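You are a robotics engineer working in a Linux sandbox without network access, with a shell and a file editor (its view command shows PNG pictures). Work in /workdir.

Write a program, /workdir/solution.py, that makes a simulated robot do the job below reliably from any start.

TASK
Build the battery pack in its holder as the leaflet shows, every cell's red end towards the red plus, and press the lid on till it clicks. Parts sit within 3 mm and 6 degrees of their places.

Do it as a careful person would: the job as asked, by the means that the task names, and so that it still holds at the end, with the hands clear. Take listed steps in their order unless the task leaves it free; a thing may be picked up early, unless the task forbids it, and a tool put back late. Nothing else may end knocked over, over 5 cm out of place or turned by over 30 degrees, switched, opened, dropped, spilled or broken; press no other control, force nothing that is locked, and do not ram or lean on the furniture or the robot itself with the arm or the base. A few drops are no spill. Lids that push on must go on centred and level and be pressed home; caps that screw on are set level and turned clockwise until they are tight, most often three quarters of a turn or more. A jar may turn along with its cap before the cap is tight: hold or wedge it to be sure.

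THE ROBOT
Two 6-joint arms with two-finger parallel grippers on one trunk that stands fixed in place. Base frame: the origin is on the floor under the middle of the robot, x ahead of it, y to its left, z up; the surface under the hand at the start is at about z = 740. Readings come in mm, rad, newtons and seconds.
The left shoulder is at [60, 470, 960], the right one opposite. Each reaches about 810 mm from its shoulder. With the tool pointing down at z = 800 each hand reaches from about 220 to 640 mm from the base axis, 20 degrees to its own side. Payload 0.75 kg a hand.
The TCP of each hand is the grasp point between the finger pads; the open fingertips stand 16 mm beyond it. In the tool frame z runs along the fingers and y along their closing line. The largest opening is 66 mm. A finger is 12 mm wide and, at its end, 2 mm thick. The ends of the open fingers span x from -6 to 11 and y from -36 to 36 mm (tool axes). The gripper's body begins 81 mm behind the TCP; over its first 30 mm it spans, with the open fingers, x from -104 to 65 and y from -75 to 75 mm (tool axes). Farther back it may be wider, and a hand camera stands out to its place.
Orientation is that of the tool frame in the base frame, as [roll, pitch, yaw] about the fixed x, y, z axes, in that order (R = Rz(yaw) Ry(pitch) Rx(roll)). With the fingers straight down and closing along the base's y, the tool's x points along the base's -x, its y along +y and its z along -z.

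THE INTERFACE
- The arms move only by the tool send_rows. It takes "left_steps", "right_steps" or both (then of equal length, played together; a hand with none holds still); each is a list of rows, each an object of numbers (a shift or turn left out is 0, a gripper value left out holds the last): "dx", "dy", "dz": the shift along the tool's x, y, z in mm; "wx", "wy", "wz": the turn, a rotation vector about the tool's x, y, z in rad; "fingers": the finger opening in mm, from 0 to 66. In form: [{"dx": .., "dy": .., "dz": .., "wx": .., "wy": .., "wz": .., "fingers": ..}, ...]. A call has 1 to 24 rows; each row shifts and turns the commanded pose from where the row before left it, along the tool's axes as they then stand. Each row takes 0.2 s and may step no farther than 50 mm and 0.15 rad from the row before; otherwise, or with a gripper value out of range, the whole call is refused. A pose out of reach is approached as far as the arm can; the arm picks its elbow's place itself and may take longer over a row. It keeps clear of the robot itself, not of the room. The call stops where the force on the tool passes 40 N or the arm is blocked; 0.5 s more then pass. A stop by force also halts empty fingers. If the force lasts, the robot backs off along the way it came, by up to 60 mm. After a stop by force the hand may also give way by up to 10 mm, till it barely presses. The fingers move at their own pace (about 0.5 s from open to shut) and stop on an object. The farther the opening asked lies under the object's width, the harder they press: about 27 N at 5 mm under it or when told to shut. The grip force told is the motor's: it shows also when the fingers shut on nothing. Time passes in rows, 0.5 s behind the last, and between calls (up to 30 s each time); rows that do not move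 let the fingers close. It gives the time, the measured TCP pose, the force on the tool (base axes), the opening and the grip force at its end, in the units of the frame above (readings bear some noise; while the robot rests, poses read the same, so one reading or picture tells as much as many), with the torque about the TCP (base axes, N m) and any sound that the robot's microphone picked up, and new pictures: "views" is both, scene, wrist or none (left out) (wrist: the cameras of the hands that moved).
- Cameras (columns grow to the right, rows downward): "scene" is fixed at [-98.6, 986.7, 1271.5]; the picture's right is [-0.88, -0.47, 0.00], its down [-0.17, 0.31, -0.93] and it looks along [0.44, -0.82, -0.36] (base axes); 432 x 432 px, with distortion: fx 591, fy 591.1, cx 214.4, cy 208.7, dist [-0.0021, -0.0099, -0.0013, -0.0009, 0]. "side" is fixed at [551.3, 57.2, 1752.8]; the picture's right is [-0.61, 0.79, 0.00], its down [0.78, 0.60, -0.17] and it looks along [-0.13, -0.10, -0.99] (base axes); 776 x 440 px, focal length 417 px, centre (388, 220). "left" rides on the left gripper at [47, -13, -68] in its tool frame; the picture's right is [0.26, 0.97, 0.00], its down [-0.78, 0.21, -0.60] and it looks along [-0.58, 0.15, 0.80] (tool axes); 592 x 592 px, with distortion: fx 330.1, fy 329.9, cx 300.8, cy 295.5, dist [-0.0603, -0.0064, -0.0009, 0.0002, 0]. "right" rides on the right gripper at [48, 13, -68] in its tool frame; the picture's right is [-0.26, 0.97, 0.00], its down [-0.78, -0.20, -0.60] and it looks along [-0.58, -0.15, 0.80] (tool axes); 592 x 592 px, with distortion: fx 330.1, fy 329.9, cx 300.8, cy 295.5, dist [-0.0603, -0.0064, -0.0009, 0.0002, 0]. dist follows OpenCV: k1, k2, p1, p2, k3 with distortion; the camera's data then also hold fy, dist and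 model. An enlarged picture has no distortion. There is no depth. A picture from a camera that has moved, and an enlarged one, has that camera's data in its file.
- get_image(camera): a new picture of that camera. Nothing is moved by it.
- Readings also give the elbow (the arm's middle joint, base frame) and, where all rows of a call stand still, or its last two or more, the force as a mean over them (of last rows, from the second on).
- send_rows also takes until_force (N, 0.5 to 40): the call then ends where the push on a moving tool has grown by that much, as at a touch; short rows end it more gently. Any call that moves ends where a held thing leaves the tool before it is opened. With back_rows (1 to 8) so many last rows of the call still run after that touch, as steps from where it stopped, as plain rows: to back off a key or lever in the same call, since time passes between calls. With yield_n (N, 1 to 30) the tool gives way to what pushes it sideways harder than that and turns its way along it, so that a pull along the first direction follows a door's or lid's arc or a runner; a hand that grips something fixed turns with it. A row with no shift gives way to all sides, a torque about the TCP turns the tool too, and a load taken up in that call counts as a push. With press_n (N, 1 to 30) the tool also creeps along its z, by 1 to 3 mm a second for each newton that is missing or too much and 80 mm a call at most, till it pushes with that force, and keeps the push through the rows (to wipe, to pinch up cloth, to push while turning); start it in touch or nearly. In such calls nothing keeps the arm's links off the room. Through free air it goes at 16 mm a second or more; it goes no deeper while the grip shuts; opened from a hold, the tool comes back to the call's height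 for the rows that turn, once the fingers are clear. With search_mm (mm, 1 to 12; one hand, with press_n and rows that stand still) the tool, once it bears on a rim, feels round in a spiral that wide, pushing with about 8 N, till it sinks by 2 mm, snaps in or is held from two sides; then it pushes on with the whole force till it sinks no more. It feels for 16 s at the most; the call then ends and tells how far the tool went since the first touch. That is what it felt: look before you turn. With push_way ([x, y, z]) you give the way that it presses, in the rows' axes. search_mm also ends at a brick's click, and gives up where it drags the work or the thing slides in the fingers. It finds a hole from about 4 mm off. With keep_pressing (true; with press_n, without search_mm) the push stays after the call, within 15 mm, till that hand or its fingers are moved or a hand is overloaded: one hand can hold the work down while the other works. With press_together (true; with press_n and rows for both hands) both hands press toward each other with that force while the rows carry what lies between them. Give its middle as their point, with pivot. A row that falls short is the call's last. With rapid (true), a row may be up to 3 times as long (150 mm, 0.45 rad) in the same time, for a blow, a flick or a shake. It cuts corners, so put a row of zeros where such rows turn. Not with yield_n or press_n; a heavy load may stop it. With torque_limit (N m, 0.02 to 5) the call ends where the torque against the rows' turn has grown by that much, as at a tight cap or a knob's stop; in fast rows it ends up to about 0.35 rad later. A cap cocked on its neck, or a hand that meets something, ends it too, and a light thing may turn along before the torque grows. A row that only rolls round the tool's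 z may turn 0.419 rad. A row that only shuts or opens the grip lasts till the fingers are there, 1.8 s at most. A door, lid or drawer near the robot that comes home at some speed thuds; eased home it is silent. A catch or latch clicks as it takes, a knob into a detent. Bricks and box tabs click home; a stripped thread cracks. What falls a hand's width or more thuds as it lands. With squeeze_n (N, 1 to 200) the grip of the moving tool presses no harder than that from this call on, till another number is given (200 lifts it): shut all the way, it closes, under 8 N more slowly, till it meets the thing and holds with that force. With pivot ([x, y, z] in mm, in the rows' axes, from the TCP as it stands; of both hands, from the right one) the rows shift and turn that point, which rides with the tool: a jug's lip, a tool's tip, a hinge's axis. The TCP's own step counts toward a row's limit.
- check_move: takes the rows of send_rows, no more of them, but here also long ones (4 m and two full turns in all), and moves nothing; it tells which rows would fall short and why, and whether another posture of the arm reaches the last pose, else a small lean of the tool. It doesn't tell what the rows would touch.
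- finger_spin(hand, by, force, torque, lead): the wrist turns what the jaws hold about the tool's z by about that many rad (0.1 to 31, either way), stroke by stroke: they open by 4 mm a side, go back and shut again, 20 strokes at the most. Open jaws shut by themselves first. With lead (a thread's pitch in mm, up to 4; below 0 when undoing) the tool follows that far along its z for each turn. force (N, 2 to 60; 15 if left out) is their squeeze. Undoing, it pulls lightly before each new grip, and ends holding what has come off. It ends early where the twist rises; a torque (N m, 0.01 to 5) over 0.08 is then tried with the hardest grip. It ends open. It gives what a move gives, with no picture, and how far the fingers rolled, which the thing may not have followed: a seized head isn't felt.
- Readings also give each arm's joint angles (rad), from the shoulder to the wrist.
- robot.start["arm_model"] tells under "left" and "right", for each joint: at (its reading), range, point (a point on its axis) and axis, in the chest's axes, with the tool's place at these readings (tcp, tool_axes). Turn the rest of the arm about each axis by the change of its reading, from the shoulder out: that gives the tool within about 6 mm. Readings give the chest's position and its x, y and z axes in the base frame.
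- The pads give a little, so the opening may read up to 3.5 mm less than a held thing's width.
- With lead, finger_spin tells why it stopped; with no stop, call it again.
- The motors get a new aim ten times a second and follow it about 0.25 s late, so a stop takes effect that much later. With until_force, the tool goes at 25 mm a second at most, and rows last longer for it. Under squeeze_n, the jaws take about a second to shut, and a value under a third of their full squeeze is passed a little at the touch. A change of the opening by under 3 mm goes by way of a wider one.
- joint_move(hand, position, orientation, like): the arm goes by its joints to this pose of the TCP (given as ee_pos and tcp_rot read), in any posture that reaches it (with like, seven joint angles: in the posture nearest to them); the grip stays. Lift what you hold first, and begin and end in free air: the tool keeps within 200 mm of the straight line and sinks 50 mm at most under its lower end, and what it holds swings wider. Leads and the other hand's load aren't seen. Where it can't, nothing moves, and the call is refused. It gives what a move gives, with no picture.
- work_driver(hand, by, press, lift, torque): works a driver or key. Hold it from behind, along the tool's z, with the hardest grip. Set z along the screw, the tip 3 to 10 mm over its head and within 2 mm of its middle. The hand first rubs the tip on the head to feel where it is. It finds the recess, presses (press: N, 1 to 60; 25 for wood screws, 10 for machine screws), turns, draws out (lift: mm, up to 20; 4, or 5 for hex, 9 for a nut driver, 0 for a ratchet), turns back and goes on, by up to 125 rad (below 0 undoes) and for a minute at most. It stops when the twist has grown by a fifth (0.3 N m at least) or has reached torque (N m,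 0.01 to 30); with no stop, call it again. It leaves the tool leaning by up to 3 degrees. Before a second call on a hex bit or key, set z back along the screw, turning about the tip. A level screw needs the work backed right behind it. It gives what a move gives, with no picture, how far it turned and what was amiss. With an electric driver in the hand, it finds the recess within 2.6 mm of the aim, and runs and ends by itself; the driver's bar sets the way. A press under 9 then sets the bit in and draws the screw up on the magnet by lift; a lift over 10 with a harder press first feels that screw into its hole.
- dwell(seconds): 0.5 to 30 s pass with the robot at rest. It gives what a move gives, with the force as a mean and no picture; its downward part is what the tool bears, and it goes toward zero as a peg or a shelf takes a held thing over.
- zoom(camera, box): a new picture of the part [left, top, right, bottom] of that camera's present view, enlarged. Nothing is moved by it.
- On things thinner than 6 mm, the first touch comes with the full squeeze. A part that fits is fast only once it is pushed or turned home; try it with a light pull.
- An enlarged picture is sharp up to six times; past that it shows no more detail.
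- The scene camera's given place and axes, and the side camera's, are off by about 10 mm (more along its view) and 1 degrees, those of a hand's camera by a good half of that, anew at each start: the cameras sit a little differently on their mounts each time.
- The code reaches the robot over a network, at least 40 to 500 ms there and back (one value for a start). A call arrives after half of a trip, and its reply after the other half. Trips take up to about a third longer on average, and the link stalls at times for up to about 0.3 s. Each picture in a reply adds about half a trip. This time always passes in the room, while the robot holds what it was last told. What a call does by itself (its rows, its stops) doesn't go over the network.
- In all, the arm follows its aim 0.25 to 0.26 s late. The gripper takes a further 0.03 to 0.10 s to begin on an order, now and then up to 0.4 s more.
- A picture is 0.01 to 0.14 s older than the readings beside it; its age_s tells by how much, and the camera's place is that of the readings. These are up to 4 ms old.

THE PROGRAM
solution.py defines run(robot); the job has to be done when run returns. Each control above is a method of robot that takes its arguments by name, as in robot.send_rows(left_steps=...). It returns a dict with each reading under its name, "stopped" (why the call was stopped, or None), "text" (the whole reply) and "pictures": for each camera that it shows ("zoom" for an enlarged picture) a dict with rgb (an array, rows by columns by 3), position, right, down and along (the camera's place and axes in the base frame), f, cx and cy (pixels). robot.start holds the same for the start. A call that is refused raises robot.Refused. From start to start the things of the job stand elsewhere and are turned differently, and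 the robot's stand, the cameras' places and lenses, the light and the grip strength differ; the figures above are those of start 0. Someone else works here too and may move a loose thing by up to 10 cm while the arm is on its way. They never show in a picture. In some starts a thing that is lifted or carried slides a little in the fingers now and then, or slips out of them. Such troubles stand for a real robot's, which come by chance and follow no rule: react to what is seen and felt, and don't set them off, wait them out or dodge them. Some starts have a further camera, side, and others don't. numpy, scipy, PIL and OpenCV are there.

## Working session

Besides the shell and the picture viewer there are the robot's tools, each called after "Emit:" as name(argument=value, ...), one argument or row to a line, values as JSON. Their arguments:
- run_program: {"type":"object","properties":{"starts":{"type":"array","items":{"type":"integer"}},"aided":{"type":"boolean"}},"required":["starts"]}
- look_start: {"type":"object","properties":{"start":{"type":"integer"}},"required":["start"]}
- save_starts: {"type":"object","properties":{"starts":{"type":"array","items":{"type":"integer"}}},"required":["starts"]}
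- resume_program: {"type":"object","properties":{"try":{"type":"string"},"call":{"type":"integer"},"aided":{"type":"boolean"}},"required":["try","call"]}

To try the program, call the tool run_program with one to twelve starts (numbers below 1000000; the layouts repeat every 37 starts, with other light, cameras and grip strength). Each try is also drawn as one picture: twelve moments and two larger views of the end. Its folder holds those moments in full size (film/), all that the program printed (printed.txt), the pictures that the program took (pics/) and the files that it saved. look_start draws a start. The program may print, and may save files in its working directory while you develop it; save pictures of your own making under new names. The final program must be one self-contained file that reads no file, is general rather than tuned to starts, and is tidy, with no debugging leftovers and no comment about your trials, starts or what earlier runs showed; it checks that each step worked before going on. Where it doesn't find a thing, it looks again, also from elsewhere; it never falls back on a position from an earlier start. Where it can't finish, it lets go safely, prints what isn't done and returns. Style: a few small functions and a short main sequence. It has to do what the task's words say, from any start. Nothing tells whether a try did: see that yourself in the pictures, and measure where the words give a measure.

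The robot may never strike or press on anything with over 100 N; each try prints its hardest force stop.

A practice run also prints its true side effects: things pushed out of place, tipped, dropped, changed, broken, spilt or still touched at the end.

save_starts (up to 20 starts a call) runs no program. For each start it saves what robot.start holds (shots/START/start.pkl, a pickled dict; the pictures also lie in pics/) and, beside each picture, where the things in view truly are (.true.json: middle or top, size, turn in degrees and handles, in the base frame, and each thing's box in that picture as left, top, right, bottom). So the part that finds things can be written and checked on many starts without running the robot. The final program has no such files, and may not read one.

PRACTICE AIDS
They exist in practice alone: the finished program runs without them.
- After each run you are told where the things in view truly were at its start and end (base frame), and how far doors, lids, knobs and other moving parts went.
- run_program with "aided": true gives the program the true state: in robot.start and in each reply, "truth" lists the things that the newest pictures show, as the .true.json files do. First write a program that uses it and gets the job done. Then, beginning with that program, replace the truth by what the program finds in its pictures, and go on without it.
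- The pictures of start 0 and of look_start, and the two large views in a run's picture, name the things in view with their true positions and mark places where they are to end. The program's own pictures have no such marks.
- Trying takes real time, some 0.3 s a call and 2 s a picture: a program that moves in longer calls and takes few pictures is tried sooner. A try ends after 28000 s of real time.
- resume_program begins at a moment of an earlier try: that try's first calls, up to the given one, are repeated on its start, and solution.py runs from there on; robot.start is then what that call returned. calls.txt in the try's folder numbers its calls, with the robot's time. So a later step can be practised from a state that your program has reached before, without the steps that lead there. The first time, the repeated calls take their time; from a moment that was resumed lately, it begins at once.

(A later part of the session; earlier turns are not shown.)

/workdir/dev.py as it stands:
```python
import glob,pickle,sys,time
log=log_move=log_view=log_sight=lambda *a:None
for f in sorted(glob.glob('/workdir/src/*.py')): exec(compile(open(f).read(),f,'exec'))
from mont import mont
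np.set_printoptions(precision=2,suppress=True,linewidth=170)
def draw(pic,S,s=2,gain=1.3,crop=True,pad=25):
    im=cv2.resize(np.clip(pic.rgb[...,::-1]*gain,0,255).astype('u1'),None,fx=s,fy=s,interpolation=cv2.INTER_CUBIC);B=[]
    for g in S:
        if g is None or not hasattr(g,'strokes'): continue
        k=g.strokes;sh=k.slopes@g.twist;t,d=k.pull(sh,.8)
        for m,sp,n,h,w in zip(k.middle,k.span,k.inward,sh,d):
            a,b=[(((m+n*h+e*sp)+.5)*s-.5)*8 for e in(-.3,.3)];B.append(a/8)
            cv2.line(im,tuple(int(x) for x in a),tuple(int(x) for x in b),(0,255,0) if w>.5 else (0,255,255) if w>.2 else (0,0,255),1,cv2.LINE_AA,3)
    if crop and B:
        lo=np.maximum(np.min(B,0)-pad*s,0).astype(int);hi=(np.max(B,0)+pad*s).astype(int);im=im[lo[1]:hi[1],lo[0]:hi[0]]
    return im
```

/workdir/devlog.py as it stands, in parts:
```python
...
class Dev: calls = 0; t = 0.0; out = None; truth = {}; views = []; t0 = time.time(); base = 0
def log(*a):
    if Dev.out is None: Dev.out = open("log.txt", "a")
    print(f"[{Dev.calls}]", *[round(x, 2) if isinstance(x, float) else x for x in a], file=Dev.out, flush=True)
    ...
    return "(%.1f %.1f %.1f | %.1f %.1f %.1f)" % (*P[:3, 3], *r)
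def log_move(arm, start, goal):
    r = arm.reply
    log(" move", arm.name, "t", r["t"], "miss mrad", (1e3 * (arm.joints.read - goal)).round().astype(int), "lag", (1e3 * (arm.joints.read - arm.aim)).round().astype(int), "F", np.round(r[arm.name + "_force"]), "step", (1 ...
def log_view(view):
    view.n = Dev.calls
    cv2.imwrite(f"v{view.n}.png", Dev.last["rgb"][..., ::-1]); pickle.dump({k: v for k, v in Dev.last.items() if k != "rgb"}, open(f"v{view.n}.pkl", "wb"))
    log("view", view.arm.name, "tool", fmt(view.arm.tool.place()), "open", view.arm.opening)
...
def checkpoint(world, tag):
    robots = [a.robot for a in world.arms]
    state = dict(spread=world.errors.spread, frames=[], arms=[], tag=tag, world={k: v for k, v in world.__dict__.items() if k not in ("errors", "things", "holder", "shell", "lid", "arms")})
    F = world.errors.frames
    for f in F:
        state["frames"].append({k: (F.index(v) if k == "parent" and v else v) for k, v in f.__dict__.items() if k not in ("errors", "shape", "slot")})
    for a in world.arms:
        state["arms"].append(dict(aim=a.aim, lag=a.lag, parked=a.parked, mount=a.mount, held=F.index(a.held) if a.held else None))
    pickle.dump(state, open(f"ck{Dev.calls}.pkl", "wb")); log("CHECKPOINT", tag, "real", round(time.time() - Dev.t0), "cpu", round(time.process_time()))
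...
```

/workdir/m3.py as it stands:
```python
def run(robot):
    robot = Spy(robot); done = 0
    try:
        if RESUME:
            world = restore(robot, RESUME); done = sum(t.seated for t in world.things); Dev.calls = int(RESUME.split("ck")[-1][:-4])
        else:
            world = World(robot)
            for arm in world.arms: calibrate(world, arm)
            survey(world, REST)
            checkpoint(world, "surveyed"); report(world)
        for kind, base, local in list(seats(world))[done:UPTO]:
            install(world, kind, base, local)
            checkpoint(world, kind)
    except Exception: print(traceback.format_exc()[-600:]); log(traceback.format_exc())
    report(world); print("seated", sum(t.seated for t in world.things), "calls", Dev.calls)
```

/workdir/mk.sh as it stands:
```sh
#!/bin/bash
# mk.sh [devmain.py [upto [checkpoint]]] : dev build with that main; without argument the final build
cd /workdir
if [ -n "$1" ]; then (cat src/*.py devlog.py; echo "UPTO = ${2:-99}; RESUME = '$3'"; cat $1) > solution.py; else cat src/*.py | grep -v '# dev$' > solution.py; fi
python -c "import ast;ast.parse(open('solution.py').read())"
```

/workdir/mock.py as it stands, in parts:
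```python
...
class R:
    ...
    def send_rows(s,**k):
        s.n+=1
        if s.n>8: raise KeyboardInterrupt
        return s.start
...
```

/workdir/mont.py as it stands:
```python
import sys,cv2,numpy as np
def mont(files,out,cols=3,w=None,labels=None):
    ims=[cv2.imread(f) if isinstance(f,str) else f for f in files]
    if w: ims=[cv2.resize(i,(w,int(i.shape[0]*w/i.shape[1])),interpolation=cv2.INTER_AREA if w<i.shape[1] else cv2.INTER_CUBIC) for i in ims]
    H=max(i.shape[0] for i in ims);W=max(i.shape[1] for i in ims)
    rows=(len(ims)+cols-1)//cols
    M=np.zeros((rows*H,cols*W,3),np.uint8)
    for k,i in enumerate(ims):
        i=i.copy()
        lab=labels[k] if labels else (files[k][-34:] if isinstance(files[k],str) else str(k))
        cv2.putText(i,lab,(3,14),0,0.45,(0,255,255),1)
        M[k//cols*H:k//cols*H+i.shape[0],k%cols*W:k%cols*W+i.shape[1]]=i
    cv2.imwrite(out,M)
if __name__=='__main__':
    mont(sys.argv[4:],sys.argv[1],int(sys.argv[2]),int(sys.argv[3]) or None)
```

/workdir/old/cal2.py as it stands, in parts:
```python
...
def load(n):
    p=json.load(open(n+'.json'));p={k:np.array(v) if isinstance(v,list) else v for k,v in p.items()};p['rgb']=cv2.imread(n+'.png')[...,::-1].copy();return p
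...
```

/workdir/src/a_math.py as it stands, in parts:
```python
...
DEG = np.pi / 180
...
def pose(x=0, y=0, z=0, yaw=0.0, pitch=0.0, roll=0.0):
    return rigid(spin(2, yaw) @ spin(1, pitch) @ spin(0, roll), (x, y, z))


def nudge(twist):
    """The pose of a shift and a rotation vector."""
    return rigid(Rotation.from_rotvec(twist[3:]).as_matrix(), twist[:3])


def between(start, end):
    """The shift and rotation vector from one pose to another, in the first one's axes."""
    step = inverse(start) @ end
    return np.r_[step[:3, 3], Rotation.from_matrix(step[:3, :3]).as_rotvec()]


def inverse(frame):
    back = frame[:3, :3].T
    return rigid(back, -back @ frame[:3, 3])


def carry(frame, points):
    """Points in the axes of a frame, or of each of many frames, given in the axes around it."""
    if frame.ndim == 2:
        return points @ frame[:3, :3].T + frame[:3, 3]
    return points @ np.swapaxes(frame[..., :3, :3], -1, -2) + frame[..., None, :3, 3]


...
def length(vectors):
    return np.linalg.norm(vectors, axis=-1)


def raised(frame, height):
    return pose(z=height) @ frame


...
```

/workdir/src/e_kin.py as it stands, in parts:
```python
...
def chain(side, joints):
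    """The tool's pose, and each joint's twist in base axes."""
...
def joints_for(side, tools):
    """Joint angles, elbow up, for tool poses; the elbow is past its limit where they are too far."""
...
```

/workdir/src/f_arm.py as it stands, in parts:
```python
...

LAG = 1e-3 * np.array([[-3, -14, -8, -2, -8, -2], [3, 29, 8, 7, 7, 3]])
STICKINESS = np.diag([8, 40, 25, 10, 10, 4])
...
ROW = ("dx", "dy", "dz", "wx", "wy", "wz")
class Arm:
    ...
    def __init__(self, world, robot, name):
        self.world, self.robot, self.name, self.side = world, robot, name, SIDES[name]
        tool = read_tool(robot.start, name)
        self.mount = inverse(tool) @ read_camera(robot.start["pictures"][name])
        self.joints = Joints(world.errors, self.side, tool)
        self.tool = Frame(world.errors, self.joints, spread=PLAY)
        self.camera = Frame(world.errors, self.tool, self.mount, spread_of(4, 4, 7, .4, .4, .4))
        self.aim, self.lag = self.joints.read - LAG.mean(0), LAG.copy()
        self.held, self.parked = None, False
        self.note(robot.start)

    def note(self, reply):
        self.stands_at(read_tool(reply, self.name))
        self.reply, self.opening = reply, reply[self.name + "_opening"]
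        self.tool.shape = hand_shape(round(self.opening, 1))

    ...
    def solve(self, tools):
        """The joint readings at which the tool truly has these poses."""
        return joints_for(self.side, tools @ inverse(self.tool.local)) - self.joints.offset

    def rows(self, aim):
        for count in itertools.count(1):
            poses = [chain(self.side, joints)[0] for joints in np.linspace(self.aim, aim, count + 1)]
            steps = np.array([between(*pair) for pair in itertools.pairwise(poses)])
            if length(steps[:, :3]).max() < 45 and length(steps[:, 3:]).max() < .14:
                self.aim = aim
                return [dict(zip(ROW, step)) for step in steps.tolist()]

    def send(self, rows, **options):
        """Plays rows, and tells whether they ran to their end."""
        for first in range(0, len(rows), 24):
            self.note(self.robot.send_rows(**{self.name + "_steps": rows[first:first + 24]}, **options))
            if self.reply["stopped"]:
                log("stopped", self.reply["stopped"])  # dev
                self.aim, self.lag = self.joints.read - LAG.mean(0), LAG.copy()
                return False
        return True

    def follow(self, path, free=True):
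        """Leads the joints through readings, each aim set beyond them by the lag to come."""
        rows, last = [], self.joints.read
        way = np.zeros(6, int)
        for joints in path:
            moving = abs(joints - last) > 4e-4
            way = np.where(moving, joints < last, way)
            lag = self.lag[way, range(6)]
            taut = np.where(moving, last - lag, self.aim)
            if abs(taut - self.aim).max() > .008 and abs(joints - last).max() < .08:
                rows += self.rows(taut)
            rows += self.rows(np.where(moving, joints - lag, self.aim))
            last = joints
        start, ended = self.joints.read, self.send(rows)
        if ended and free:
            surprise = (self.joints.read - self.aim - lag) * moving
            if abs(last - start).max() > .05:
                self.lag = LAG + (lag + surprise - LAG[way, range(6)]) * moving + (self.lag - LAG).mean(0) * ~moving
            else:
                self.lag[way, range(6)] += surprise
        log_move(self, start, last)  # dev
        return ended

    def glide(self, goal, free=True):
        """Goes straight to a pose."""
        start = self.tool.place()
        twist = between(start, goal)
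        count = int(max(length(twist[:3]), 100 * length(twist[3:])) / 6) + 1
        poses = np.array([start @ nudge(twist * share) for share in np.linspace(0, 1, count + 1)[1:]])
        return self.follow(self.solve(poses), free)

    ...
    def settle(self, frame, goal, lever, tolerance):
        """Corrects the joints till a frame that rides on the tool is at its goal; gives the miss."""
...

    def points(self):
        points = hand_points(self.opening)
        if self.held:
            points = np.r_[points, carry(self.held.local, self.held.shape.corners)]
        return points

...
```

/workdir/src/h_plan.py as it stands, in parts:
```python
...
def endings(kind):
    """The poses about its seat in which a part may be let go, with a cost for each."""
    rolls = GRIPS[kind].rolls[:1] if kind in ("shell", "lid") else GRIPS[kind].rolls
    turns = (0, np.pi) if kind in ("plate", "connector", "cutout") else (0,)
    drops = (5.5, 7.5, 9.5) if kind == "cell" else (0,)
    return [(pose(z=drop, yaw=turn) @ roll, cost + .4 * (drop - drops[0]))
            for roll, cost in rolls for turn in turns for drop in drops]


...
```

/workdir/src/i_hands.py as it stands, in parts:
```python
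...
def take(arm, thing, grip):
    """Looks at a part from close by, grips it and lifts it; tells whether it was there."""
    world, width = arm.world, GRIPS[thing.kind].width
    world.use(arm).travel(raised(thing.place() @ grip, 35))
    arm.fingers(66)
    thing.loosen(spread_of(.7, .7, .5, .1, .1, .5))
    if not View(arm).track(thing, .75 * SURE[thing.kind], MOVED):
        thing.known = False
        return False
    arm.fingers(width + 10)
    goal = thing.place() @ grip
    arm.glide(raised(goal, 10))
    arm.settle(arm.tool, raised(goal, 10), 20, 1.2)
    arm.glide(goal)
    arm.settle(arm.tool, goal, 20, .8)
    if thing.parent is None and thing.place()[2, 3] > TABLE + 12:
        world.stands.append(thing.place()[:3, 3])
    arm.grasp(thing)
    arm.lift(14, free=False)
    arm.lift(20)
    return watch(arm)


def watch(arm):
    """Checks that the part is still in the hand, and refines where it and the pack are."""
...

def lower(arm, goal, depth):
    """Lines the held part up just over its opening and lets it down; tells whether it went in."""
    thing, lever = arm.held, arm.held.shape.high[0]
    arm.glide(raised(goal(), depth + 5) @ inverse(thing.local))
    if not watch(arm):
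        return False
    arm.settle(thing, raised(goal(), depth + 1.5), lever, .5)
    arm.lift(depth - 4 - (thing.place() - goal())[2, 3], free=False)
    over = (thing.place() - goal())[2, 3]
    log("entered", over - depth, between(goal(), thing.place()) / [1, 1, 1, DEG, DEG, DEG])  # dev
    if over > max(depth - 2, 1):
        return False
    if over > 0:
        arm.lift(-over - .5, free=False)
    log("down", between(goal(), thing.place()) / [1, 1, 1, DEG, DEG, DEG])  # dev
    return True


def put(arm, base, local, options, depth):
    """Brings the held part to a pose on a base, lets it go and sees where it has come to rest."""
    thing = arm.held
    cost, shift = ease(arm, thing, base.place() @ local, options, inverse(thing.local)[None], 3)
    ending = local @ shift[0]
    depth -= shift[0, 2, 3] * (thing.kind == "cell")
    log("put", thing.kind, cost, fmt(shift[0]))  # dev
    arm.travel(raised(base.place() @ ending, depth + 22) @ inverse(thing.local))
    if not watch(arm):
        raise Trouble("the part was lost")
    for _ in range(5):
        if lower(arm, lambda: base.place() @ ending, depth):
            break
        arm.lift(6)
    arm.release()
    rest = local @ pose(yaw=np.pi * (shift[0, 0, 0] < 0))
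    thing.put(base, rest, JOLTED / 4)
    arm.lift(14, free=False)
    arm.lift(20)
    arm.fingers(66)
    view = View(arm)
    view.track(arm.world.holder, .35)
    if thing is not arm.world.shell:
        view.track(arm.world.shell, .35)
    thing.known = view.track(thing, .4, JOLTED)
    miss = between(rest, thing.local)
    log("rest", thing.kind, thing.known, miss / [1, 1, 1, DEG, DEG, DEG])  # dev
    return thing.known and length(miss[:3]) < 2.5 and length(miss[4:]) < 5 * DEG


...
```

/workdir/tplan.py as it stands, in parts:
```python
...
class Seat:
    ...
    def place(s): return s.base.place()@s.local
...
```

```bash
cd /workdir && cat > tmp/a1.py <<'E'
import sys; sys.path.insert(0,'/workdir')
from dev import *
D=pickle.load(open('runs/017_start0/D.pkl','rb'))
for d in D[:56]:
    c=d['cmd'];t=d['tool']
    print(d['tag'].ljust(8),c[:3,3],(1e3*Rotation.from_matrix(c[:3,:3]).as_euler('xyz')).round(1),'|',t[:3,3],(1e3*Rotation.from_matrix(t[:3,:3]).as_euler('xyz')).round(0),(1e3*np.array(d['q'])[[0,1,3,4,5,6]]).round().astype(int))
E
python tmp/a1.py; cat runs/017_start0/printed.txt | head -40
```

```text
zero     [461.67 180.53 882.22] [-3136.3  -376.5  -836.8] | [459.8 180.  869.4] [3135. -351. -839.] [ 590  398 1721  145  686 2794]
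zero     [461.67 180.53 882.22] [-3136.3  -376.5  -836.8] | [459.6 180.2 869.6] [3135. -351. -839.] [ 590  398 1723  145  686 2794]
zero     [461.67 180.53 882.22] [-3136.3  -376.5  -836.8] | [459.5 180.3 869.7] [3135. -351. -839.] [ 590  396 1723  145  686 2794]
zero     [461.67 180.53 882.22] [-3136.3  -376.5  -836.8] | [459.5 180.5 869.8] [3135. -353. -838.] [ 590  396 1724  145  686 2794]
5+0.002  [461.67 180.53 882.22] [-3135.5  -376.5  -838.9] | [459.4 180.6 870. ] [3135. -353. -838.] [ 590  396 1724  145  686 2794]
5+0.002  [461.67 180.53 882.22] [-3134.7  -376.4  -841.1] | [459.4 180.7 870.2] [3135. -353. -838.] [ 590  394 1724  145  684 2794]
5+0.002  [461.67 180.53 882.22] [-3134.   -376.4  -843.2] | [459.4 180.7 870.4] [3135. -353. -838.] [ 590  394 1726  145  684 2794]
5+0.002  [461.67 180.53 882.22] [-3133.2  -376.4  -845.4] | [459.4 180.8 870.5] [3135. -354. -838.] [ 590  394 1726  145  684 2794]
5+0.002  [461.67 180.53 882.22] [-3132.4  -376.4  -847.5] | [459.3 180.9 870.7] [3135. -354. -838.] [ 590  393 1726  145  684 2794]
5+0.002  [461.67 180.53 882.22] [-3131.6  -376.4  -849.7] | [459.6 180.7 870.9] [3135. -354. -838.] [ 590  393 1726  145  684 2794]
5+0.002  [461.67 180.53 882.22] [-3130.8  -376.4  -851.8] | [459.2 180.3 871.5] [3135. -356. -846.] [ 590  393 1726  150  684 2782]
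5+0.002  [461.67 180.53 882.22] [-3130.   -376.3  -854. ] | [459.3 180.3 871.8] [3135. -358. -847.] [ 590  391 1726  150  684 2782]
5+0.002  [461.67 180.53 882.22] [-3129.2  -376.3  -856.1] | [459.4 180.1 872. ] [3135. -358. -847.] [ 588  391 1726  152  684 2782]
5+0.002  [461.67 180.53 882.22] [-3128.4  -376.3  -858.3] | [459.5 180.2 872.2] [3135. -358. -847.] [ 588  391 1726  152  684 2782]
5+0.002  [461.67 180.53 882.22] [-3127.6  -376.3  -860.4] | [459.6 180.2 872.5] [3135. -358. -847.] [ 588  389 1726  152  684 2782]
5+0.002  [461.67 180.53 882.22] [-3126.8  -376.2  -862.6] | [460.6 180.7 872.7] [-3138.  -360.  -855.] [ 590  389 1726  141  682 2782]
5+0.002  [461.67 180.53 882.22] [-3126.1  -376.2  -864.7] | [460.4 180.7 872.7] [-3138.  -360.  -855.] [ 590  389 1726  141  681 2782]
5+0.002  [461.67 180.53 882.22] [-3125.3  -376.2  -866.9] | [460.3 180.8 872.8] [-3138.  -360.  -855.] [ 590  389 1728  141  681 2782]
5+0.002  [461.67 180.53 882.22] [-3124.5  -376.1  -869. ] | [460.3 180.8 872.9] [-3138.  -360.  -855.] [ 590  387 1728  141  681 2782]
5+0.002  [461.67 180.53 882.22] [-3123.7  -376.1  -871.2] | [460.3 180.8 873.1] [-3136.  -361.  -860.] [ 590  387 1728  141  681 2775]
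5-0.002  [461.67 180.53 882.22] [-3124.5  -376.1  -869. ] | [460.4 180.7 873.4] [-3136.  -361.  -860.] [ 590  387 1728  141  681 2775]
5-0.002  [461.67 180.53 882.22] [-3125.3  -376.2  -866.9] | [460.4 180.6 873.6] [-3136.  -361.  -860.] [ 590  387 1726  141  682 2775]
5-0.002  [461.67 180.53 882.22] [-3126.1  -376.2  -864.7] | [460.5 180.6 873.9] [-3134.  -361.  -862.] [ 590  387 1726  141  682 2775]
5-0.002  [461.67 180.53 882.22] [-3126.8  -376.2  -862.6] | [459.9 180.5 874.1] [-3140.  -360.  -859.] [ 590  386 1726  147  686 2773]
5-0.002  [461.67 180.53 882.22] [-3127.6  -376.3  -860.4] | [460.2 180.4 874.4] [-3140.  -360.  -859.] [ 590  386 1724  147  688 2773]
5-0.002  [461.67 180.53 882.22] [-3128.4  -376.3  -858.3] | [461.3 179.6 874.9] [-3140.  -368.  -851.] [ 590  386 1726  147  677 2780]
5-0.002  [461.67 180.53 882.22] [-3129.2  -376.3  -856.1] | [461.1 179.8 874.7] [-3140.  -368.  -851.] [ 590  386 1726  147  677 2782]
5-0.002  [461.67 180.53 882.22] [-3130.   -376.3  -854. ] | [460.6 179.6 874.8] [3140. -368. -848.] [ 590  386 1726  152  677 2780]
5-0.002  [461.67 180.53 882.22] [-3130.8  -376.4  -851.8] | [460.2 179.8 874.8] [3138. -367. -848.] [ 590  384 1726  152  681 2780]
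5-0.002  [461.67 180.53 882.22] [-3131.6  -376.4  -849.7] | [460.2 179.9 874.9] [3138. -367. -848.] [ 588  384 1726  152  681 2780]
5-0.002  [461.67 180.53 882.22] [-3132.4  -376.4  -847.5] | [460.8 180.5 875.1] [-3141.  -365.  -839.] [ 590  384 1726  141  681 2796]
5-0.002  [461.67 180.53 882.22] [-3133.2  -376.4  -845.4] | [460.7 180.5 875.2] [-3141.  -365.  -839.] [ 590  384 1728  141  681 2796]
5-0.002  [461.67 180.53 882.22] [-3134.   -376.4  -843.2] | [460.4 180.  875.3] [3138. -365. -836.] [ 590  384 1728  147  681 2796]
5-0.002  [461.67 180.53 882.22] [-3134.7  -376.4  -841.1] | [460.6 180.1 875.3] [3138. -365. -836.] [ 590  384 1726  147  682 2796]
5-0.002  [461.67 180.53 882.22] [-3135.5  -376.5  -838.9] | [460.6 180.1 875.5] [3138. -367. -836.] [ 590  382 1726  147  682 2796]
5-0.002  [461.67 180.53 882.22] [-3136.3  -376.5  -836.8] | [460.7 180.  875.7] [3138. -367. -836.] [ 590  382 1726  147  682 2796]
1+0.3    [461.45 180.33 882.22] [-3136.3  -376.5  -836.8] | [460.7 180.  875.8] [3136. -367. -836.] [ 590  382 1726  147  682 2796]
1+0.3    [461.23 180.13 882.22] [-3136.3  -376.5  -836.8] | [460.7 179.8 875.9] [3136. -367. -836.] [ 590  382 1726  147  682 2796]
1+0.3    [461.01 179.93 882.21] [-3136.3  -376.5  -836.8] | [460.7 179.7 876. ] [3136. -367. -836.] [ 590  382 1726  147  682 2796]
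1+0.3    [460.78 179.73 882.21] [-3136.3  -376.5  -836.8] | [460.7 179.6 876.2] [3136. -367. -836.] [ 590  382 1724  147  684 2796]
1+0.3    [460.56 179.53 882.21] [-3136.3  -376.5  -836.8] | [460.6 179.6 876.2] [3136. -367. -836.] [ 590  382 1726  147  684 2796]
1+0.3    [460.34 179.32 882.21] [-3136.3  -376.5  -836.8] | [460.4 179.6 876.2] [3136. -367. -838.] [ 590  382 1726  147  684 2796]
1+0.3    [460.12 179.12 882.21] [-3136.3  -376.5  -836.8] | [460.2 179.6 876.1] [3136. -367. -838.] [ 590  380 1726  147  684 2796]
1+0.3    [459.89 178.92 882.21] [-3136.3  -376.5  -836.8] | [459.6 179.4 876.2] [3134. -367. -833.] [ 592  380 1726  147  684 2803]
1+0.3    [459.67 178.72 882.21] [-3136.3  -376.5  -836.8] | [459.5 179.4 876.1] [3134. -367. -833.] [ 592  380 1728  147  684 2803]
1+0.3    [459.45 178.52 882.2 ] [-3136.3  -376.5  -836.8] | [459.5 179.4 876.2] [3133. -367. -831.] [ 592  380 1728  147  684 2805]
1+0.3    [459.23 178.32 882.2 ] [-3136.3  -376.5  -836.8] | [459.4 179.3 876.3] [3133. -367. -831.] [ 592  380 1728  147  684 2805]
1+0.3    [459.   178.12 882.2 ] [-3136.3  -376.5  -836.8] | [459.4 179.2 876.4] [3134. -367. -831.] [ 592  380 1728  147  684 2805]
1+0.3    [458.78 177.92 882.2 ] [-3136.3  -376.5  -836.8] | [458.8 178.5 876.6] [3133. -367. -827.] [ 593  380 1728  147  684 2808]
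1+0.3    [458.56 177.71 882.2 ] [-3136.3  -376.5  -836.8] | [458.7 178.4 876.7] [3133. -367. -827.] [ 593  380 1728  147  684 2808]
1-0.3    [458.78 177.92 882.2 ] [-3136.3  -376.5  -836.8] | [458.6 178.4 876.7] [3133. -367. -827.] [ 593  379 1728  147  684 2808]
1-0.3    [459.   178.12 882.2 ] [-3136.3  -376.5  -836.8] | [458.5 178.3 876.8] [3133. -367. -829.] [ 595  379 1728  147  684 2808]
1-0.3    [459.23 178.32 882.2 ] [-3136.3  -376.5  -836.8] | [458.4 178.3 876.8] [3133. -367. -829.] [ 595  379 1728  147  682 2808]
1-0.3    [459.45 178.52 882.2 ] [-3136.3  -376.5  -836.8] | [458.3 178.4 876.7] [3133. -367. -829.] [ 595  379 1730  147  682 2808]
1-0.3    [459.67 178.72 882.21] [-3136.3  -376.5  -836.8] | [458.5 178.5 877. ] [3133. -367. -829.] [ 595  379 1730  147  682 2808]
1-0.3    [459.89 178.92 882.21] [-3136.3  -376.5  -836.8] | [458.5 178.6 877. ] [3133. -367. -829.] [ 595  379 1730  147  682 2808]
t: 11.8
left_ee_pos: [459.5, 180.5, 869.8]
left_tcp_rot: [3.135, -0.353, -0.838]
left_force: [8.2, -5.9, -2.2]
left_mean force: [8.7, -6.34, -2.53]
left_moment: [0.14, 0.19, -0.09]
left_opening: 65.9
left_gripper_force: 0.1
left_joint angles: [0.59, 0.396, 0.0, 1.724, 0.145, 0.686, 2.794]
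left_elbow: [201.8, 374.9, 1213.9]
right_ee_pos: [425.3, -326.2, 1039.5]
right_tcp_rot: [-3.14, -0.009, -3.14]
right_force: [-0.4, 0.4, -1.1]
right_mean force: [-0.42, 0.15, -0.51]
right_moment: [0.01, -0.14, -0.02]
right_opening: 65.9
right_gripper_force: 0.1
right_joint angles: [0.374, 0.119, 0.0, 1.491, 0.002, 1.543, 0.372]
right_elbow: [148.0, -435.1, 1251.0]
left joints allow a turn about the tool's z of: [5.76, -0.175]
chest position: [0.0, 0.2, 960.1]
chest axes: [[1.0, 0.0, 0.0], [0.0, 1.0, 0.0], [0.0, 0.0, 1.0]]
```

```bash
cd /workdir && ls -lt *.py tmp/*.py | head -12; head -c 1500 runs/017_start0/calls.txt; for r in 015 016 017; do python - <<E
import pickle
D=pickle.load(open('runs/${r}_start0/D.pkl','rb'))
import itertools
print('$r',len(D),list(D[0].keys()),[(k,len(list(g))) for k,g in itertools.groupby(d['tag'] for d in D)])
E
done; tail -22 runs/016_start0/solution.py
```

```text
-rw-r--r-- 1 agent agent   385 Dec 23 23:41 tmp/a1.py
-rw-r--r-- 1 agent agent   455 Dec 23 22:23 a15.py
-rw-r--r-- 1 agent agent   458 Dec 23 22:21 a17.py
-rw-r--r-- 1 agent agent 63087 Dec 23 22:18 solution.py
-rw-r--r-- 1 agent agent   898 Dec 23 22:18 m4.py
-rw-r--r-- 1 agent agent   485 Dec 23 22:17 a16.py
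-rw-r--r-- 1 agent agent   729 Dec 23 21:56 m3.py
-rw-r--r-- 1 agent agent  1197 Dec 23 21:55 tplan.py
-rw-r--r-- 1 agent agent  2146 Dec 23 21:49 lfit.py
-rw-r--r-- 1 agent agent   803 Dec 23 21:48 cmp.py
-rw-r--r-- 1 agent agent   546 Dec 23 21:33 ba3x.py
-rw-r--r-- 1 agent agent  4165 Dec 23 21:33 ba4.py
1 5.2 s send_rows
2 6.8 s send_rows
3 8.5 s send_rows
4 10.1 s send_rows
5 11.8 s send_rows
6 13.5 s send_rows
7 15.1 s send_rows
8 16.8 s send_rows
9 18.4 s send_rows
10 20.1 s send_rows
11 21.7 s send_rows
12 23.4 s send_rows
13 25.0 s send_rows
14 26.7 s send_rows
15 28.3 s send_rows
16 29.9 s send_rows
17 31.6 s send_rows
18 33.3 s send_rows
19 34.9 s send_rows
20 36.6 s send_rows
21 38.2 s send_rows
22 39.9 s send_rows
23 41.5 s send_rows
24 43.2 s send_rows
25 44.9 s send_rows
26 46.5 s send_rows
27 48.1 s send_rows
28 49.8 s send_rows
29 51.5 s send_rows
30 53.1 s send_rows
31 54.8 s send_rows
32 56.4 s send_rows
33 58.1 s send_rows
34 59.8 s send_rows
35 61.4 s send_rows
36 63.1 s send_rows
37 64.7 s send_rows
38 66.4 s send_rows
39 68.0 s send_rows
40 69.7 s send_rows
41 71.3 s send_rows
42 73.0 s send_rows
43 74.6 s send_rows
44 76.3 s send_rows
45 77.9 s send_rows
46 79.6 s send_rows
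47 81.3 s send_rows
48 82.9 s send_rows
49 84.6 s send_rows
50 86.2 s send_rows
51 87.9 s send_rows
52 89.5 s send_rows
53 91.2 s send_rows
54 92.8 s send_rows
55 94.5 s send_rows
56 96.2 s send_rows
57 97.8 s send_rows
58 99.5 s send_rows
59 101.1 s send_rows
60 102.8 s send_rows
61 104.4 s send_rows
62 106.1 s send_rows
63 107.7 s send_rows
64 109.4 s send_rows
65 111.0 s send_rows
66 112.7 s send_rows
67 114.3 s send_rows
68 116.0 s send_rows
69 117.6 s send_rows
70 119.3 s send_rows
71 120.9 s send_rows
72 122.6 s send_rows
73 124.2 s send_rows
74 125.9 s send_rows
75 127.5 s send_015 110 ['tag', 'cmd', 'tool', 'q', 't'] [('zero', 8), ('t10.5', 14), ('t1-0.5', 14), ('t00.5', 14), ('t0-0.5', 14), ('r5', 14), ('r4', 14), ('zero', 6), ('loop', 6), ('rloop', 6)]
016 100 ['tag', 'cmd', 'rel', 'tool', 'q', 't'] [('zero', 4), ('r5', 22), ('r4', 22), ('r3', 22), ('t0', 10), ('t1', 10), ('t2', 10)]
017 88 ['tag', 'cmd', 'rel', 'tool', 'q', 't', 'F', 'M'] [('zero', 4), ('5+0.002', 16), ('5-0.002', 16), ('1+0.3', 14), ('1-0.3', 14), ('3+0.002', 12), ('3-0.002', 12)]
    for t in world.things: log(t.kind, t.known, t.seated, fmt(t.place()), fmt(inverse(world.shell.place()) @ t.place()) if t.seated else "")
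UPTO = 99; RESUME = ''
def run(robot):
    robot = Spy(robot); world = World(robot); arm = world.arms[0]; D = []
    first = chain(arm.side, arm.aim)[0]
    arm.travel(pose(460, 180, 870, 2.3, 20 * DEG) @ DOWN)
    cmd = chain(arm.side, arm.aim)[0]
    A = between(cmd, chain(arm.side, arm.aim + np.array([.025, -.07, .035, .035, .035, .03]))[0])
    def go(tag, inc):
        nonlocal cmd
        new = cmd @ nudge(inc); mid = cmd @ nudge(A); near = new @ nudge(A * .25)
        twists = [A, between(mid, near), between(near, new), np.zeros(6)]; cmd = new
        r = robot.send_rows(left_steps=[dict(zip(ROW, map(float, t))) for t in twists])
        D.append(dict(tag=tag, cmd=cmd, rel=inverse(first) @ cmd, tool=read_tool(r, "left"), q=r["left_joint angles"], t=r["t"]))
    E = np.eye(6)
    for _ in range(4): go("zero", np.zeros(6))
    for ax in (5, 4, 3):
        for _ in range(22): go(f"r{ax}", E[ax] * .0015)
    for ax in range(3):
        for _ in range(10): go(f"t{ax}", np.r_[cmd[ax, :3] * .25, 0, 0, 0])
    pickle.dump(D, open("D.pkl", "wb"))
    print(robot.check_move(left_steps=[dict(dx=-400, wz=.123)])["text"][:700])
```

```bash
cd /workdir && cat > tmp/a2.py <<'E'
import sys; sys.path.insert(0,'/workdir')
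from dev import *
D=pickle.load(open('runs/016_start0/D.pkl','rb'))
np.set_printoptions(precision=1,suppress=True,linewidth=200)
for d in D[2:72]:
    c=Rotation.from_matrix(d['cmd'][:3,:3]);t=Rotation.from_matrix(d['tool'][:3,:3])
    e=lambda r:(1e3*(r.as_euler('xyz')%(2*np.pi))).round().astype(int)
    v=lambda r:(1e3*r.as_rotvec()).round().astype(int)
    print(d['tag'].ljust(5),e(c),e(t),'| rv',v(c),v(t),d['tool'][:3,3])
E
python tmp/a2.py
```

```text
zero  [3147 5907 5446] [3131 5915 5454] | rv [ 2695 -1197   516] [ 2693 -1188   495] [455.8 181.2 881.8]
zero  [3147 5907 5446] [3137 5913 5451] | rv [ 2695 -1197   516] [ 2694 -1192   502] [455.5 180.6 882.2]
r5    [3147 5907 5445] [3134 5911 5451] | rv [ 2695 -1199   517] [ 2691 -1191   502] [456.9 181.8 879.8]
r5    [3148 5907 5443] [3131 5913 5450] | rv [ 2694 -1201   517] [ 2689 -1193   497] [457.5 180.8 882.5]
r5    [3149 5907 5442] [3140 5911 5447] | rv [ 2693 -1203   517] [ 2693 -1197   506] [458.  181.1 882.9]
r5    [3149 5907 5440] [3137 5911 5443] | rv [ 2693 -1205   517] [ 2687 -1202   503] [456.8 181.1 882.4]
r5    [3150 5907 5438] [3133 5913 5444] | rv [ 2692 -1207   518] [ 2686 -1200   498] [457.2 181.3 880.5]
r5    [3150 5907 5437] [3136 5915 5447] | rv [ 2691 -1210   518] [ 2692 -1197   498] [457.1 179.4 881.6]
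r5    [3151 5907 5435] [3138 5908 5444] | rv [ 2691 -1212   518] [ 2687 -1200   508] [458.7 181.7 882. ]
r5    [3152 5907 5434] [3136 5915 5442] | rv [ 2690 -1214   518] [ 2688 -1204   497] [457.5 180.1 880.8]
r5    [3152 5907 5432] [3142 5913 5440] | rv [ 2689 -1216   518] [ 2691 -1206   504] [456.4 180.4 879.3]
r5    [3153 5907 5430] [3136 5914 5440] | rv [ 2688 -1218   519] [ 2686 -1206   498] [456.4 181.  880.7]
r5    [3153 5907 5429] [3145 5915 5431] | rv [ 2688 -1220   519] [ 2688 -1219   502] [457.1 181.3 882. ]
r5    [3154 5907 5427] [3141 5915 5435] | rv [ 2687 -1222   519] [ 2687 -1213   500] [455.3 182.6 880.7]
r5    [3155 5907 5425] [3141 5911 5433] | rv [ 2686 -1224   519] [ 2683 -1215   505] [456.  182.1 881. ]
r5    [3155 5907 5424] [3140 5915 5429] | rv [ 2686 -1226   519] [ 2682 -1221   498] [456.  181.8 881.1]
r5    [3156 5907 5422] [3138 5916 5435] | rv [ 2685 -1229   520] [ 2685 -1213   496] [455.3 181.7 880.9]
r5    [3156 5907 5421] [3136 5918 5433] | rv [ 2684 -1231   520] [ 2683 -1216   492] [457.1 181.1 881.7]
r5    [3157 5907 5419] [3147 5913 5426] | rv [ 2684 -1233   520] [ 2684 -1225   506] [456.2 181.1 881.9]
r5    [3158 5907 5417] [3143 5911 5424] | rv [ 2683 -1235   520] [ 2679 -1226   505] [458.1 181.6 882.4]
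r5    [3158 5907 5416] [3147 5918 5424] | rv [ 2682 -1237   520] [ 2686 -1228   499] [457.3 181.5 880.6]
r5    [3159 5907 5414] [3139 5918 5426] | rv [ 2681 -1239   521] [ 2681 -1225   493] [456.9 182.7 881.1]
r5    [3159 5907 5413] [3150 5914 5419] | rv [ 2681 -1241   521] [ 2682 -1234   506] [457.8 182.4 882.4]
r5    [3160 5907 5411] [3145 5919 5419] | rv [ 2680 -1243   521] [ 2681 -1235   496] [456.9 182.9 883.5]
r4    [3160 5906 5411] [3148 5915 5414] | rv [ 2679 -1243   523] [ 2677 -1241   502] [455.2 182.  882.4]
r4    [3160 5904 5411] [3150 5913 5416] | rv [ 2678 -1243   525] [ 2679 -1238   507] [456.3 182.3 882.8]
r4    [3160 5903 5411] [3147 5912 5416] | rv [ 2677 -1242   527] [ 2676 -1237   506] [457.1 181.4 883. ]
r4    [3160 5901 5411] [3141 5913 5424] | rv [ 2676 -1242   529] [ 2678 -1227   501] [455.8 182.6 881.2]
r4    [3160 5900 5411] [3148 5908 5417] | rv [ 2675 -1241   531] [ 2676 -1235   512] [457.5 181.9 880.8]
r4    [3160 5898 5411] [3143 5910 5428] | rv [ 2675 -1241   532] [ 2681 -1221   507] [455.7 181.  880.2]
r4    [3160 5897 5411] [3143 5906 5422] | rv [ 2674 -1241   534] [ 2674 -1228   511] [457.3 180.9 882. ]
r4    [3160 5895 5411] [3145 5908 5419] | rv [ 2673 -1240   536] [ 2675 -1232   510] [456.9 181.5 881.3]
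r4    [3160 5894 5411] [3145 5902 5421] | rv [ 2672 -1240   538] [ 2673 -1228   518] [456.  182.7 882.3]
r4    [3160 5892 5411] [3141 5906 5421] | rv [ 2671 -1239   540] [ 2672 -1229   509] [455.3 182.9 882.1]
r4    [3160 5891 5411] [3147 5901 5417] | rv [ 2670 -1239   542] [ 2671 -1233   520] [456.4 181.9 882.4]
r4    [3160 5889 5411] [3143 5902 5423] | rv [ 2669 -1239   544] [ 2673 -1225   516] [454.8 182.3 882.2]
r4    [3160 5888 5411] [3145 5897 5419] | rv [ 2668 -1238   546] [ 2668 -1229   524] [455.5 181.6 881.5]
r4    [3160 5886 5411] [3143 5897 5422] | rv [ 2667 -1238   548] [ 2669 -1225   523] [454.5 182.1 881.8]
r4    [3160 5885 5410] [3148 5895 5417] | rv [ 2666 -1237   550] [ 2668 -1231   528] [454.9 182.8 882.5]
r4    [3160 5883 5410] [3143 5895 5419] | rv [ 2666 -1237   551] [ 2665 -1228   525] [455.9 181.6 882.5]
r4    [3160 5882 5410] [3147 5890 5419] | rv [ 2665 -1237   553] [ 2666 -1227   534] [456.5 182.6 881.9]
r4    [3160 5880 5410] [3150 5889 5414] | rv [ 2664 -1236   555] [ 2664 -1233   537] [455.7 183.3 881.6]
r4    [3160 5879 5410] [3150 5889 5414] | rv [ 2663 -1236   557] [ 2664 -1233   537] [455.6 183.3 881.4]
r4    [3160 5877 5410] [3148 5885 5417] | rv [ 2662 -1235   559] [ 2662 -1228   541] [456.1 182.9 882. ]
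r4    [3160 5876 5410] [3141 5887 5424] | rv [ 2661 -1235   561] [ 2663 -1220   534] [456.4 183.1 882.7]
r4    [3160 5874 5410] [3145 5885 5419] | rv [ 2660 -1235   563] [ 2661 -1226   539] [455.8 183.8 881.6]
r3    [3162 5874 5410] [3142 5887 5421] | rv [ 2661 -1235   564] [ 2661 -1224   534] [455.7 183.1 881.2]
r3    [3163 5874 5410] [3152 5883 5419] | rv [ 2663 -1235   565] [ 2666 -1226   547] [456.7 183.7 882.7]
r3    [3165 5874 5410] [3148 5890 5424] | rv [ 2664 -1235   566] [ 2670 -1221   535] [454.9 182.9 882.5]
r3    [3166 5874 5410] [3150 5885 5419] | rv [ 2665 -1235   567] [ 2665 -1226   543] [454.5 182.9 882.9]
r3    [3168 5874 5410] [3152 5885 5421] | rv [ 2666 -1235   569] [ 2668 -1224   544] [454.7 182.4 882.5]
r3    [3169 5874 5410] [3155 5885 5422] | rv [ 2667 -1235   570] [ 2672 -1222   547] [454.4 182.9 882.4]
r3    [3171 5874 5410] [3156 5883 5419] | rv [ 2669 -1235   571] [ 2669 -1226   550] [455.3 183.4 882. ]
r3    [3172 5874 5410] [3159 5885 5423] | rv [ 2670 -1235   572] [ 2676 -1221   550] [455.1 183.8 881.6]
r3    [3174 5874 5410] [3163 5883 5419] | rv [ 2671 -1235   573] [ 2675 -1226   555] [455.1 183.7 882.1]
r3    [3175 5874 5410] [3157 5887 5419] | rv [ 2672 -1235   574] [ 2672 -1227   545] [453.2 184.1 881.1]
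r3    [3177 5874 5410] [3167 5889 5418] | rv [ 2674 -1235   575] [ 2681 -1229   550] [454.2 184.3 881.8]
r3    [3178 5874 5410] [3166 5888 5419] | rv [ 2675 -1235   577] [ 2680 -1228   551] [454.3 182.9 882.3]
r3    [3180 5874 5410] [3166 5883 5416] | rv [ 2676 -1235   578] [ 2675 -1230   557] [453.5 184.3 882.6]
r3    [3181 5874 5410] [3167 5882 5419] | rv [ 2677 -1235   579] [ 2678 -1226   559] [454.8 182.6 883.2]
r3    [3183 5874 5410] [3173 5885 5420] | rv [ 2678 -1236   580] [ 2685 -1226   560] [453.1 182.4 882.2]
r3    [3184 5874 5410] [3168 5885 5421] | rv [ 2680 -1236   581] [ 2682 -1224   557] [454.2 183.7 882.8]
r3    [3186 5874 5410] [3173 5887 5422] | rv [ 2681 -1236   582] [ 2688 -1224   558] [454.  183.3 882. ]
r3    [3187 5874 5410] [3173 5887 5421] | rv [ 2682 -1236   584] [ 2687 -1225   558] [452.7 182.7 882. ]
r3    [3189 5874 5410] [3178 5885 5417] | rv [ 2683 -1236   585] [ 2687 -1230   564] [454.1 183.8 881.6]
r3    [3190 5874 5410] [3171 5887 5424] | rv [ 2685 -1236   586] [ 2688 -1221   557] [454.1 184.3 882.1]
r3    [3192 5874 5410] [3181 5883 5417] | rv [ 2686 -1236   587] [ 2688 -1229   568] [455.  184.2 883.3]
r3    [3193 5874 5410] [3175 5887 5424] | rv [ 2687 -1236   588] [ 2691 -1221   560] [453.7 182.4 882.8]
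t0    [3193 5874 5410] [3180 5885 5421] | rv [ 2687 -1236   588] [ 2691 -1225   566] [454.4 183.7 881.9]
t0    [3193 5874 5410] [3180 5880 5419] | rv [ 2687 -1236   588] [ 2687 -1226   572] [456.1 183.7 882.4]
```

```bash
cd /workdir && cp -r src src_v1 && python - <<'E'
s=open('src/f_arm.py').read()
a=s.index('LAG = 1e-3'); b=s.index('PLAY =')
s=s[:a]+'LAG = 1e-3 * np.array([[-3, -10, -7, -4, -6, -3.5], [3, 34, 8, 4, 6, 3.5]])\n'+s[b:]
s=s.replace("""        self.aim, self.lag = self.joints.read - LAG.mean(0), LAG.copy()
        self.held""","""        self.aim, self.usual, self.lag = self.joints.read, LAG.copy(), LAG.copy()
        self.held""")
a=s.index('    def send(self'); b=s.index('    def points(self')
s=s[:a]+'''    def send(self, rows, **options):
        """Plays rows, and tells whether they ran to their end."""
        for first in range(0, len(rows), 24):
            self.note(self.robot.send_rows(**{self.name + "_steps": rows[first:first + 24]}, **options))
            if self.reply["stopped"]:
                log("stopped", self.reply["stopped"])  # dev
                self.aim, self.usual = self.joints.read, LAG.copy()
                return False
        return True

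    def follow(self, path, free=True):
        """Leads the joints through readings, each aim set beyond them by the lag to come."""
        rows, last, start = [], self.joints.read, self.joints.read
        for joints in path:
            moving, way = abs(joints - last) > 1.5e-3, (joints < last).astype(int)
            lag = self.usual[way, range(6)]
            taut = np.where(moving, last - lag, self.aim)
            if abs(taut - self.aim).max() > .008 and abs(joints - last).max() < .08:
                rows += self.rows(taut)
            rows += self.rows(np.where(moving, joints - lag, self.aim))
            last = np.where(moving, joints, last)
        ended = self.send(rows)
        surprise = (self.joints.read - last) * moving * (ended and free)
        self.lag = self.usual + surprise
        self.usual += .3 * surprise
        log_move(self, start, last, "F", way, moving, free)  # dev
        return ended

    def glide(self, goal, free=True):
        """Goes straight to a pose."""
        start = self.tool.place()
        twist = between(start, goal)
        count = int(max(length(twist[:3]), 100 * length(twist[3:])) / 6) + 1
        poses = np.array([start @ nudge(twist * share) for share in np.linspace(0, 1, count + 1)[1:]])
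        return self.follow(self.solve(poses), free)

    def lift(self, height, free=True):
        return self.glide(raised(self.tool.place(), height), free=free)

    def shift(self, frame, goal):
        """Takes a frame on the tool to a point near it, never up. The aim does not turn, which would jolt it."""
        start, aimed = self.joints.read, chain(self.side, self.aim)[0]
        self.lag += (start - self.aim) - (start - self.aim).clip(*self.lag)
        point = carry(inverse(self.joints.place()), frame.place()[:3, 3])
        for _ in range(60):
            aim = joints_for(self.side, aimed)
            joints = start.clip(*(aim + self.lag))
            miss = goal - carry(chain(self.side, joints + self.joints.offset)[0], point)
            aimed[:3, 3] += .6 * (miss - miss.clip(-.12, (.12, .12, np.inf)))
        self.send(self.rows(aim))
        self.lag += .8 * (self.joints.read - joints) * (joints != start)
        log_move(self, start, joints, "S", joints < start, joints != start, True, frame.place()[:3, 3] - goal)  # dev

    def square(self, frame, goal, tolerance):
        """Turns a frame on the tool like a pose below it, to within an angle about the upright."""
        for _ in range(6):
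            miss = between(frame.place(), goal)[3:]
            log("square", between(frame.place(), goal) / [1, 1, 1, DEG, DEG, DEG])  # dev
            if length(miss * (.3, .5, 1)) < tolerance:
                return
            above = raised(goal, max(frame.place()[2, 3] - goal[2, 3] - .7, 3))
            self.glide(above @ inverse(frame.place()) @ self.tool.place())

    def sink(self, frame, goal, tolerance):
        """Lets a frame on the tool down to a point in short steps; gives how far above it stays."""
        stalls = 0
        for _ in range(10):
            miss = frame.place()[:3, 3] - goal
            if stalls == 2 or (miss[2] < .6 and length(miss[:2]) < tolerance):
                break
            step = miss[2].clip(0, 4)
            self.shift(frame, goal + (0, 0, miss[2] - step))
            stalls = stalls + 1 if frame.place()[2, 3] - goal[2] > miss[2] - .3 * step and step > .6 else 0
        return frame.place()[2, 3] - goal[2]

'''+s[b:]
s=s.replace("return [dict(zip(ROW, step)) for step in steps.tolist()]","return [dict(zip(ROW, step)) for step in steps.round(6).tolist()]")
open('src/f_arm.py','w').write(s)

s=open('src/i_hands.py').read()
s=s.replace("""    arm.glide(raised(goal, 10))
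    arm.settle(arm.tool, raised(goal, 10), 20, 1.2)
    arm.glide(goal)
    arm.settle(arm.tool, goal, 20, .8)
""","""    arm.glide(raised(goal, 10))
    arm.square(arm.tool, goal, DEG)
    arm.sink(arm.tool, goal[:3, 3], .8)
""")
a=s.index('def lower('); b=s.index('def put(')
s=s[:a]+'''def lower(arm, goal, depth):
    """Lines the held part up just over its opening and lets it down; tells whether it went in."""
    thing = arm.held
    arm.glide(raised(goal(), depth + 7) @ inverse(thing.local))
    if not watch(arm):
        return False
    above = raised(goal(), depth + 1.5)
    arm.square(thing, above, .4 / thing.shape.high[0])
    arm.sink(thing, above[:3, 3], .45)
    log("above", between(above, thing.place()) / [1, 1, 1, DEG, DEG, DEG])  # dev
    over = arm.sink(thing, goal()[:3, 3], np.inf)
    log("down", over, between(goal(), thing.place()) / [1, 1, 1, DEG, DEG, DEG])  # dev
    return over < max(depth - 3, 1.5)


'''+s[b:]
s=s.replace("        arm.lift(6)\n","        arm.lift(14, free=False)\n")
open('src/i_hands.py','w').write(s)

s=open('src/h_plan.py').read()
s=s.replace('if kind in ("plate", "connector", "cutout") else','if kind in ("connector", "cutout") else')
open('src/h_plan.py','w').write(s)

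s=open('devlog.py').read()
a=s.index('def log_move'); b=s.index('def log_view')
s=s[:a]+'''def log_move(arm, start, goal, tag, way, moving, free, miss=""):
    r = arm.reply; I = lambda v: " ".join("%d" % round(1e3 * x) for x in v)
    log(" " + tag, arm.name[0], "t%.0f" % r["t"], "miss", I(arm.joints.read - goal), "| lag", I(arm.joints.read - arm.aim), "| F", np.round(r[arm.name + "_force"]), "step", I(goal - start), miss)
    with open("moves.pkl", "ab") as f:
        pickle.dump(dict(n=Dev.calls, arm=arm.name, tag=tag, way=way, moving=moving, free=free, start=start, goal=goal, read=arm.joints.read, aim=arm.aim, t=r["t"], F=r[arm.name + "_force"], M=r[arm.name + "_moment"], held=arm.held and arm.held.kind), f)
'''+s[b:]
s=s.replace("dict(aim=a.aim, lag=a.lag,","dict(aim=a.aim, lag=a.lag, usual=a.usual,")
open('devlog.py','w').write(s)
E
grep -n "plate" src/h_plan.py; cat mock.py | head -40; cat tplan.py
```

```text
29:         "plate": Grips("plate", 2, 2.3, 18, 6, -5), "board": Grips("board", 3, 1.3, 42, 8, -5),
import sys,os
os.chdir('/workdir/tmp/mock'); os.system('rm -f *')
exec(open('/workdir/solution.py').read())
class R:
    Refused=Exception
    def __init__(s,k): s.start=pickle.load(open(f'/workdir/shots/{k}/start.pkl','rb')); s.n=0
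    def send_rows(s,**k):
        s.n+=1
        if s.n>8: raise KeyboardInterrupt
        return s.start
    def get_image(s,camera): return s.start
try: run(R(int(sys.argv[1])))
except KeyboardInterrupt: pass
print(open('log.txt').read()[:3500])
from dev import *
exec(open('src/i_seat.py').read()) if 0 else None
class R: start=pickle.load(open('shots/0/start.pkl','rb'))
class Seat:
    def __init__(s,base,local): s.base,s.local=base,local
    def place(s): return s.base.place()@s.local
SE=[('plate',pose(u*PITCH,-LANE/2,11.5,np.pi/2)) for u in(-1.5,-.5,.5,1.5)]+[('board',pose(-40.2,33.45,11.5)),('connector',pose(46.3,33.4,11.5)),('cutout',pose(88.45,33.4,11))]+[('cell',pose(u*PITCH,v*LANE,11.6)) for v in(.5,-.5,-1.5) for u in(-1,0,1)]
for hx,hy in [(553,y) for y in(-110,-60,-30,0,30,60,90)]+[(453,0)]:
    w=World(R);w.holder.local=pose(hx,hy,740,-90*DEG);w.holder.known=True;w.shell.put(w.holder,pose(z=BASE),0);out=[]
    T=list(w.things);t0=time.time()
    for kind,loc in [('shell',None)]+SE+[('lid',pose(z=7))]:
        t=next(t for t in T if t.kind==kind);T.remove(t);P=w.shell.place() if loc is None else w.shell.place()@loc
        c=[(ease(a,t,P,endings(kind),GRIPS[kind].poses,3)[0]+GRIPS[kind].costs).min() for a in w.arms]
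        out.append('%s%.0f%s'%(kind[:2],min(c),'LR'[int(np.argmin(c))]))
        if loc is not None: t.put(w.shell,loc,0)
        t.known=True
    print(hx,hy,' '.join(out),round(time.time()-t0,1))
```

```bash
cd /workdir && python - <<'E'
import json,glob
for k in (0,1,2,3,4,5,6,7):
    T={}
    for f in sorted(glob.glob(f'shots/{k}/pics/*.true.json')):
        d=json.load(open(f)); d=d if isinstance(d,list) else d.get('things',d)
        for t in d: T[(t['name'],tuple(t.get('middle',t.get('top'))))]=t
    print(k,[(t['name'].split()[-1],t.get('turn')) for t in T.values()])
print(list(T.values())[:3])
E
./mk.sh m3.py 8
```

```text
Traceback (most recent call last):
  File "<stdin>", line 6, in <module>
TypeError: 'NoneType' object is not iterable
```

```bash
cd /workdir && head -c 900 shots/0/pics/000_side.true.json; ls shots/0/pics; head -c 0 solution.py; tail -3 solution.py
```

```text
{"time_s": 0.0, "things": [{"name": "grey pack shell", "centre": [347.0, -3.0, 746.0], "size": [216.0, 98.0, 13.0], "yaw": -85.0, "tilt": 0, "foot_top_z": [740.0, 753.0], "box": [373, 172, 455, 238]}, {"name": "nickel contact plate", "centre": [454.0, 308.0, 755.0], "size": [3.0, 62.0, 18.0], "yaw": -89.0, "tilt": 0, "foot_top_z": [746.0, 764.0], "box": [492, 316, 509, 340]}, {"name": "nickel contact plate", "centre": [455.0, 268.0, 755.0], "size": [3.0, 62.0, 18.0], "yaw": -89.0, "tilt": 0, "foot_top_z": [746.0, 764.0], "box": [478, 306, 495, 329]}, {"name": "nickel contact plate", "centre": [456.0, 228.0, 755.0], "size": [3.0, 62.0, 18.0], "yaw": -89.0, "tilt": 0, "foot_top_z": [746.0, 764.0], "box": [463, 295, 480, 318]}, {"name": "nickel contact plate", "centre": [456.0, 188.0, 755.0], "size": [3.0, 62.0, 18.0], "yaw": -89.0, "tilt": 0, "foot_top_z": [746.0, 764.0], "box": [449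, 285,000_left.json
000_left.png
000_left.true.json
000_right.json
000_right.png
000_right.true.json
000_scene.json
000_scene.png
000_scene.true.json
000_side.json
000_side.png
000_side.true.json
            checkpoint(world, kind)
    except Exception: print(traceback.format_exc()[-600:]); log(traceback.format_exc())
    report(world); print("seated", sum(t.seated for t in world.things), "calls", Dev.calls)
```

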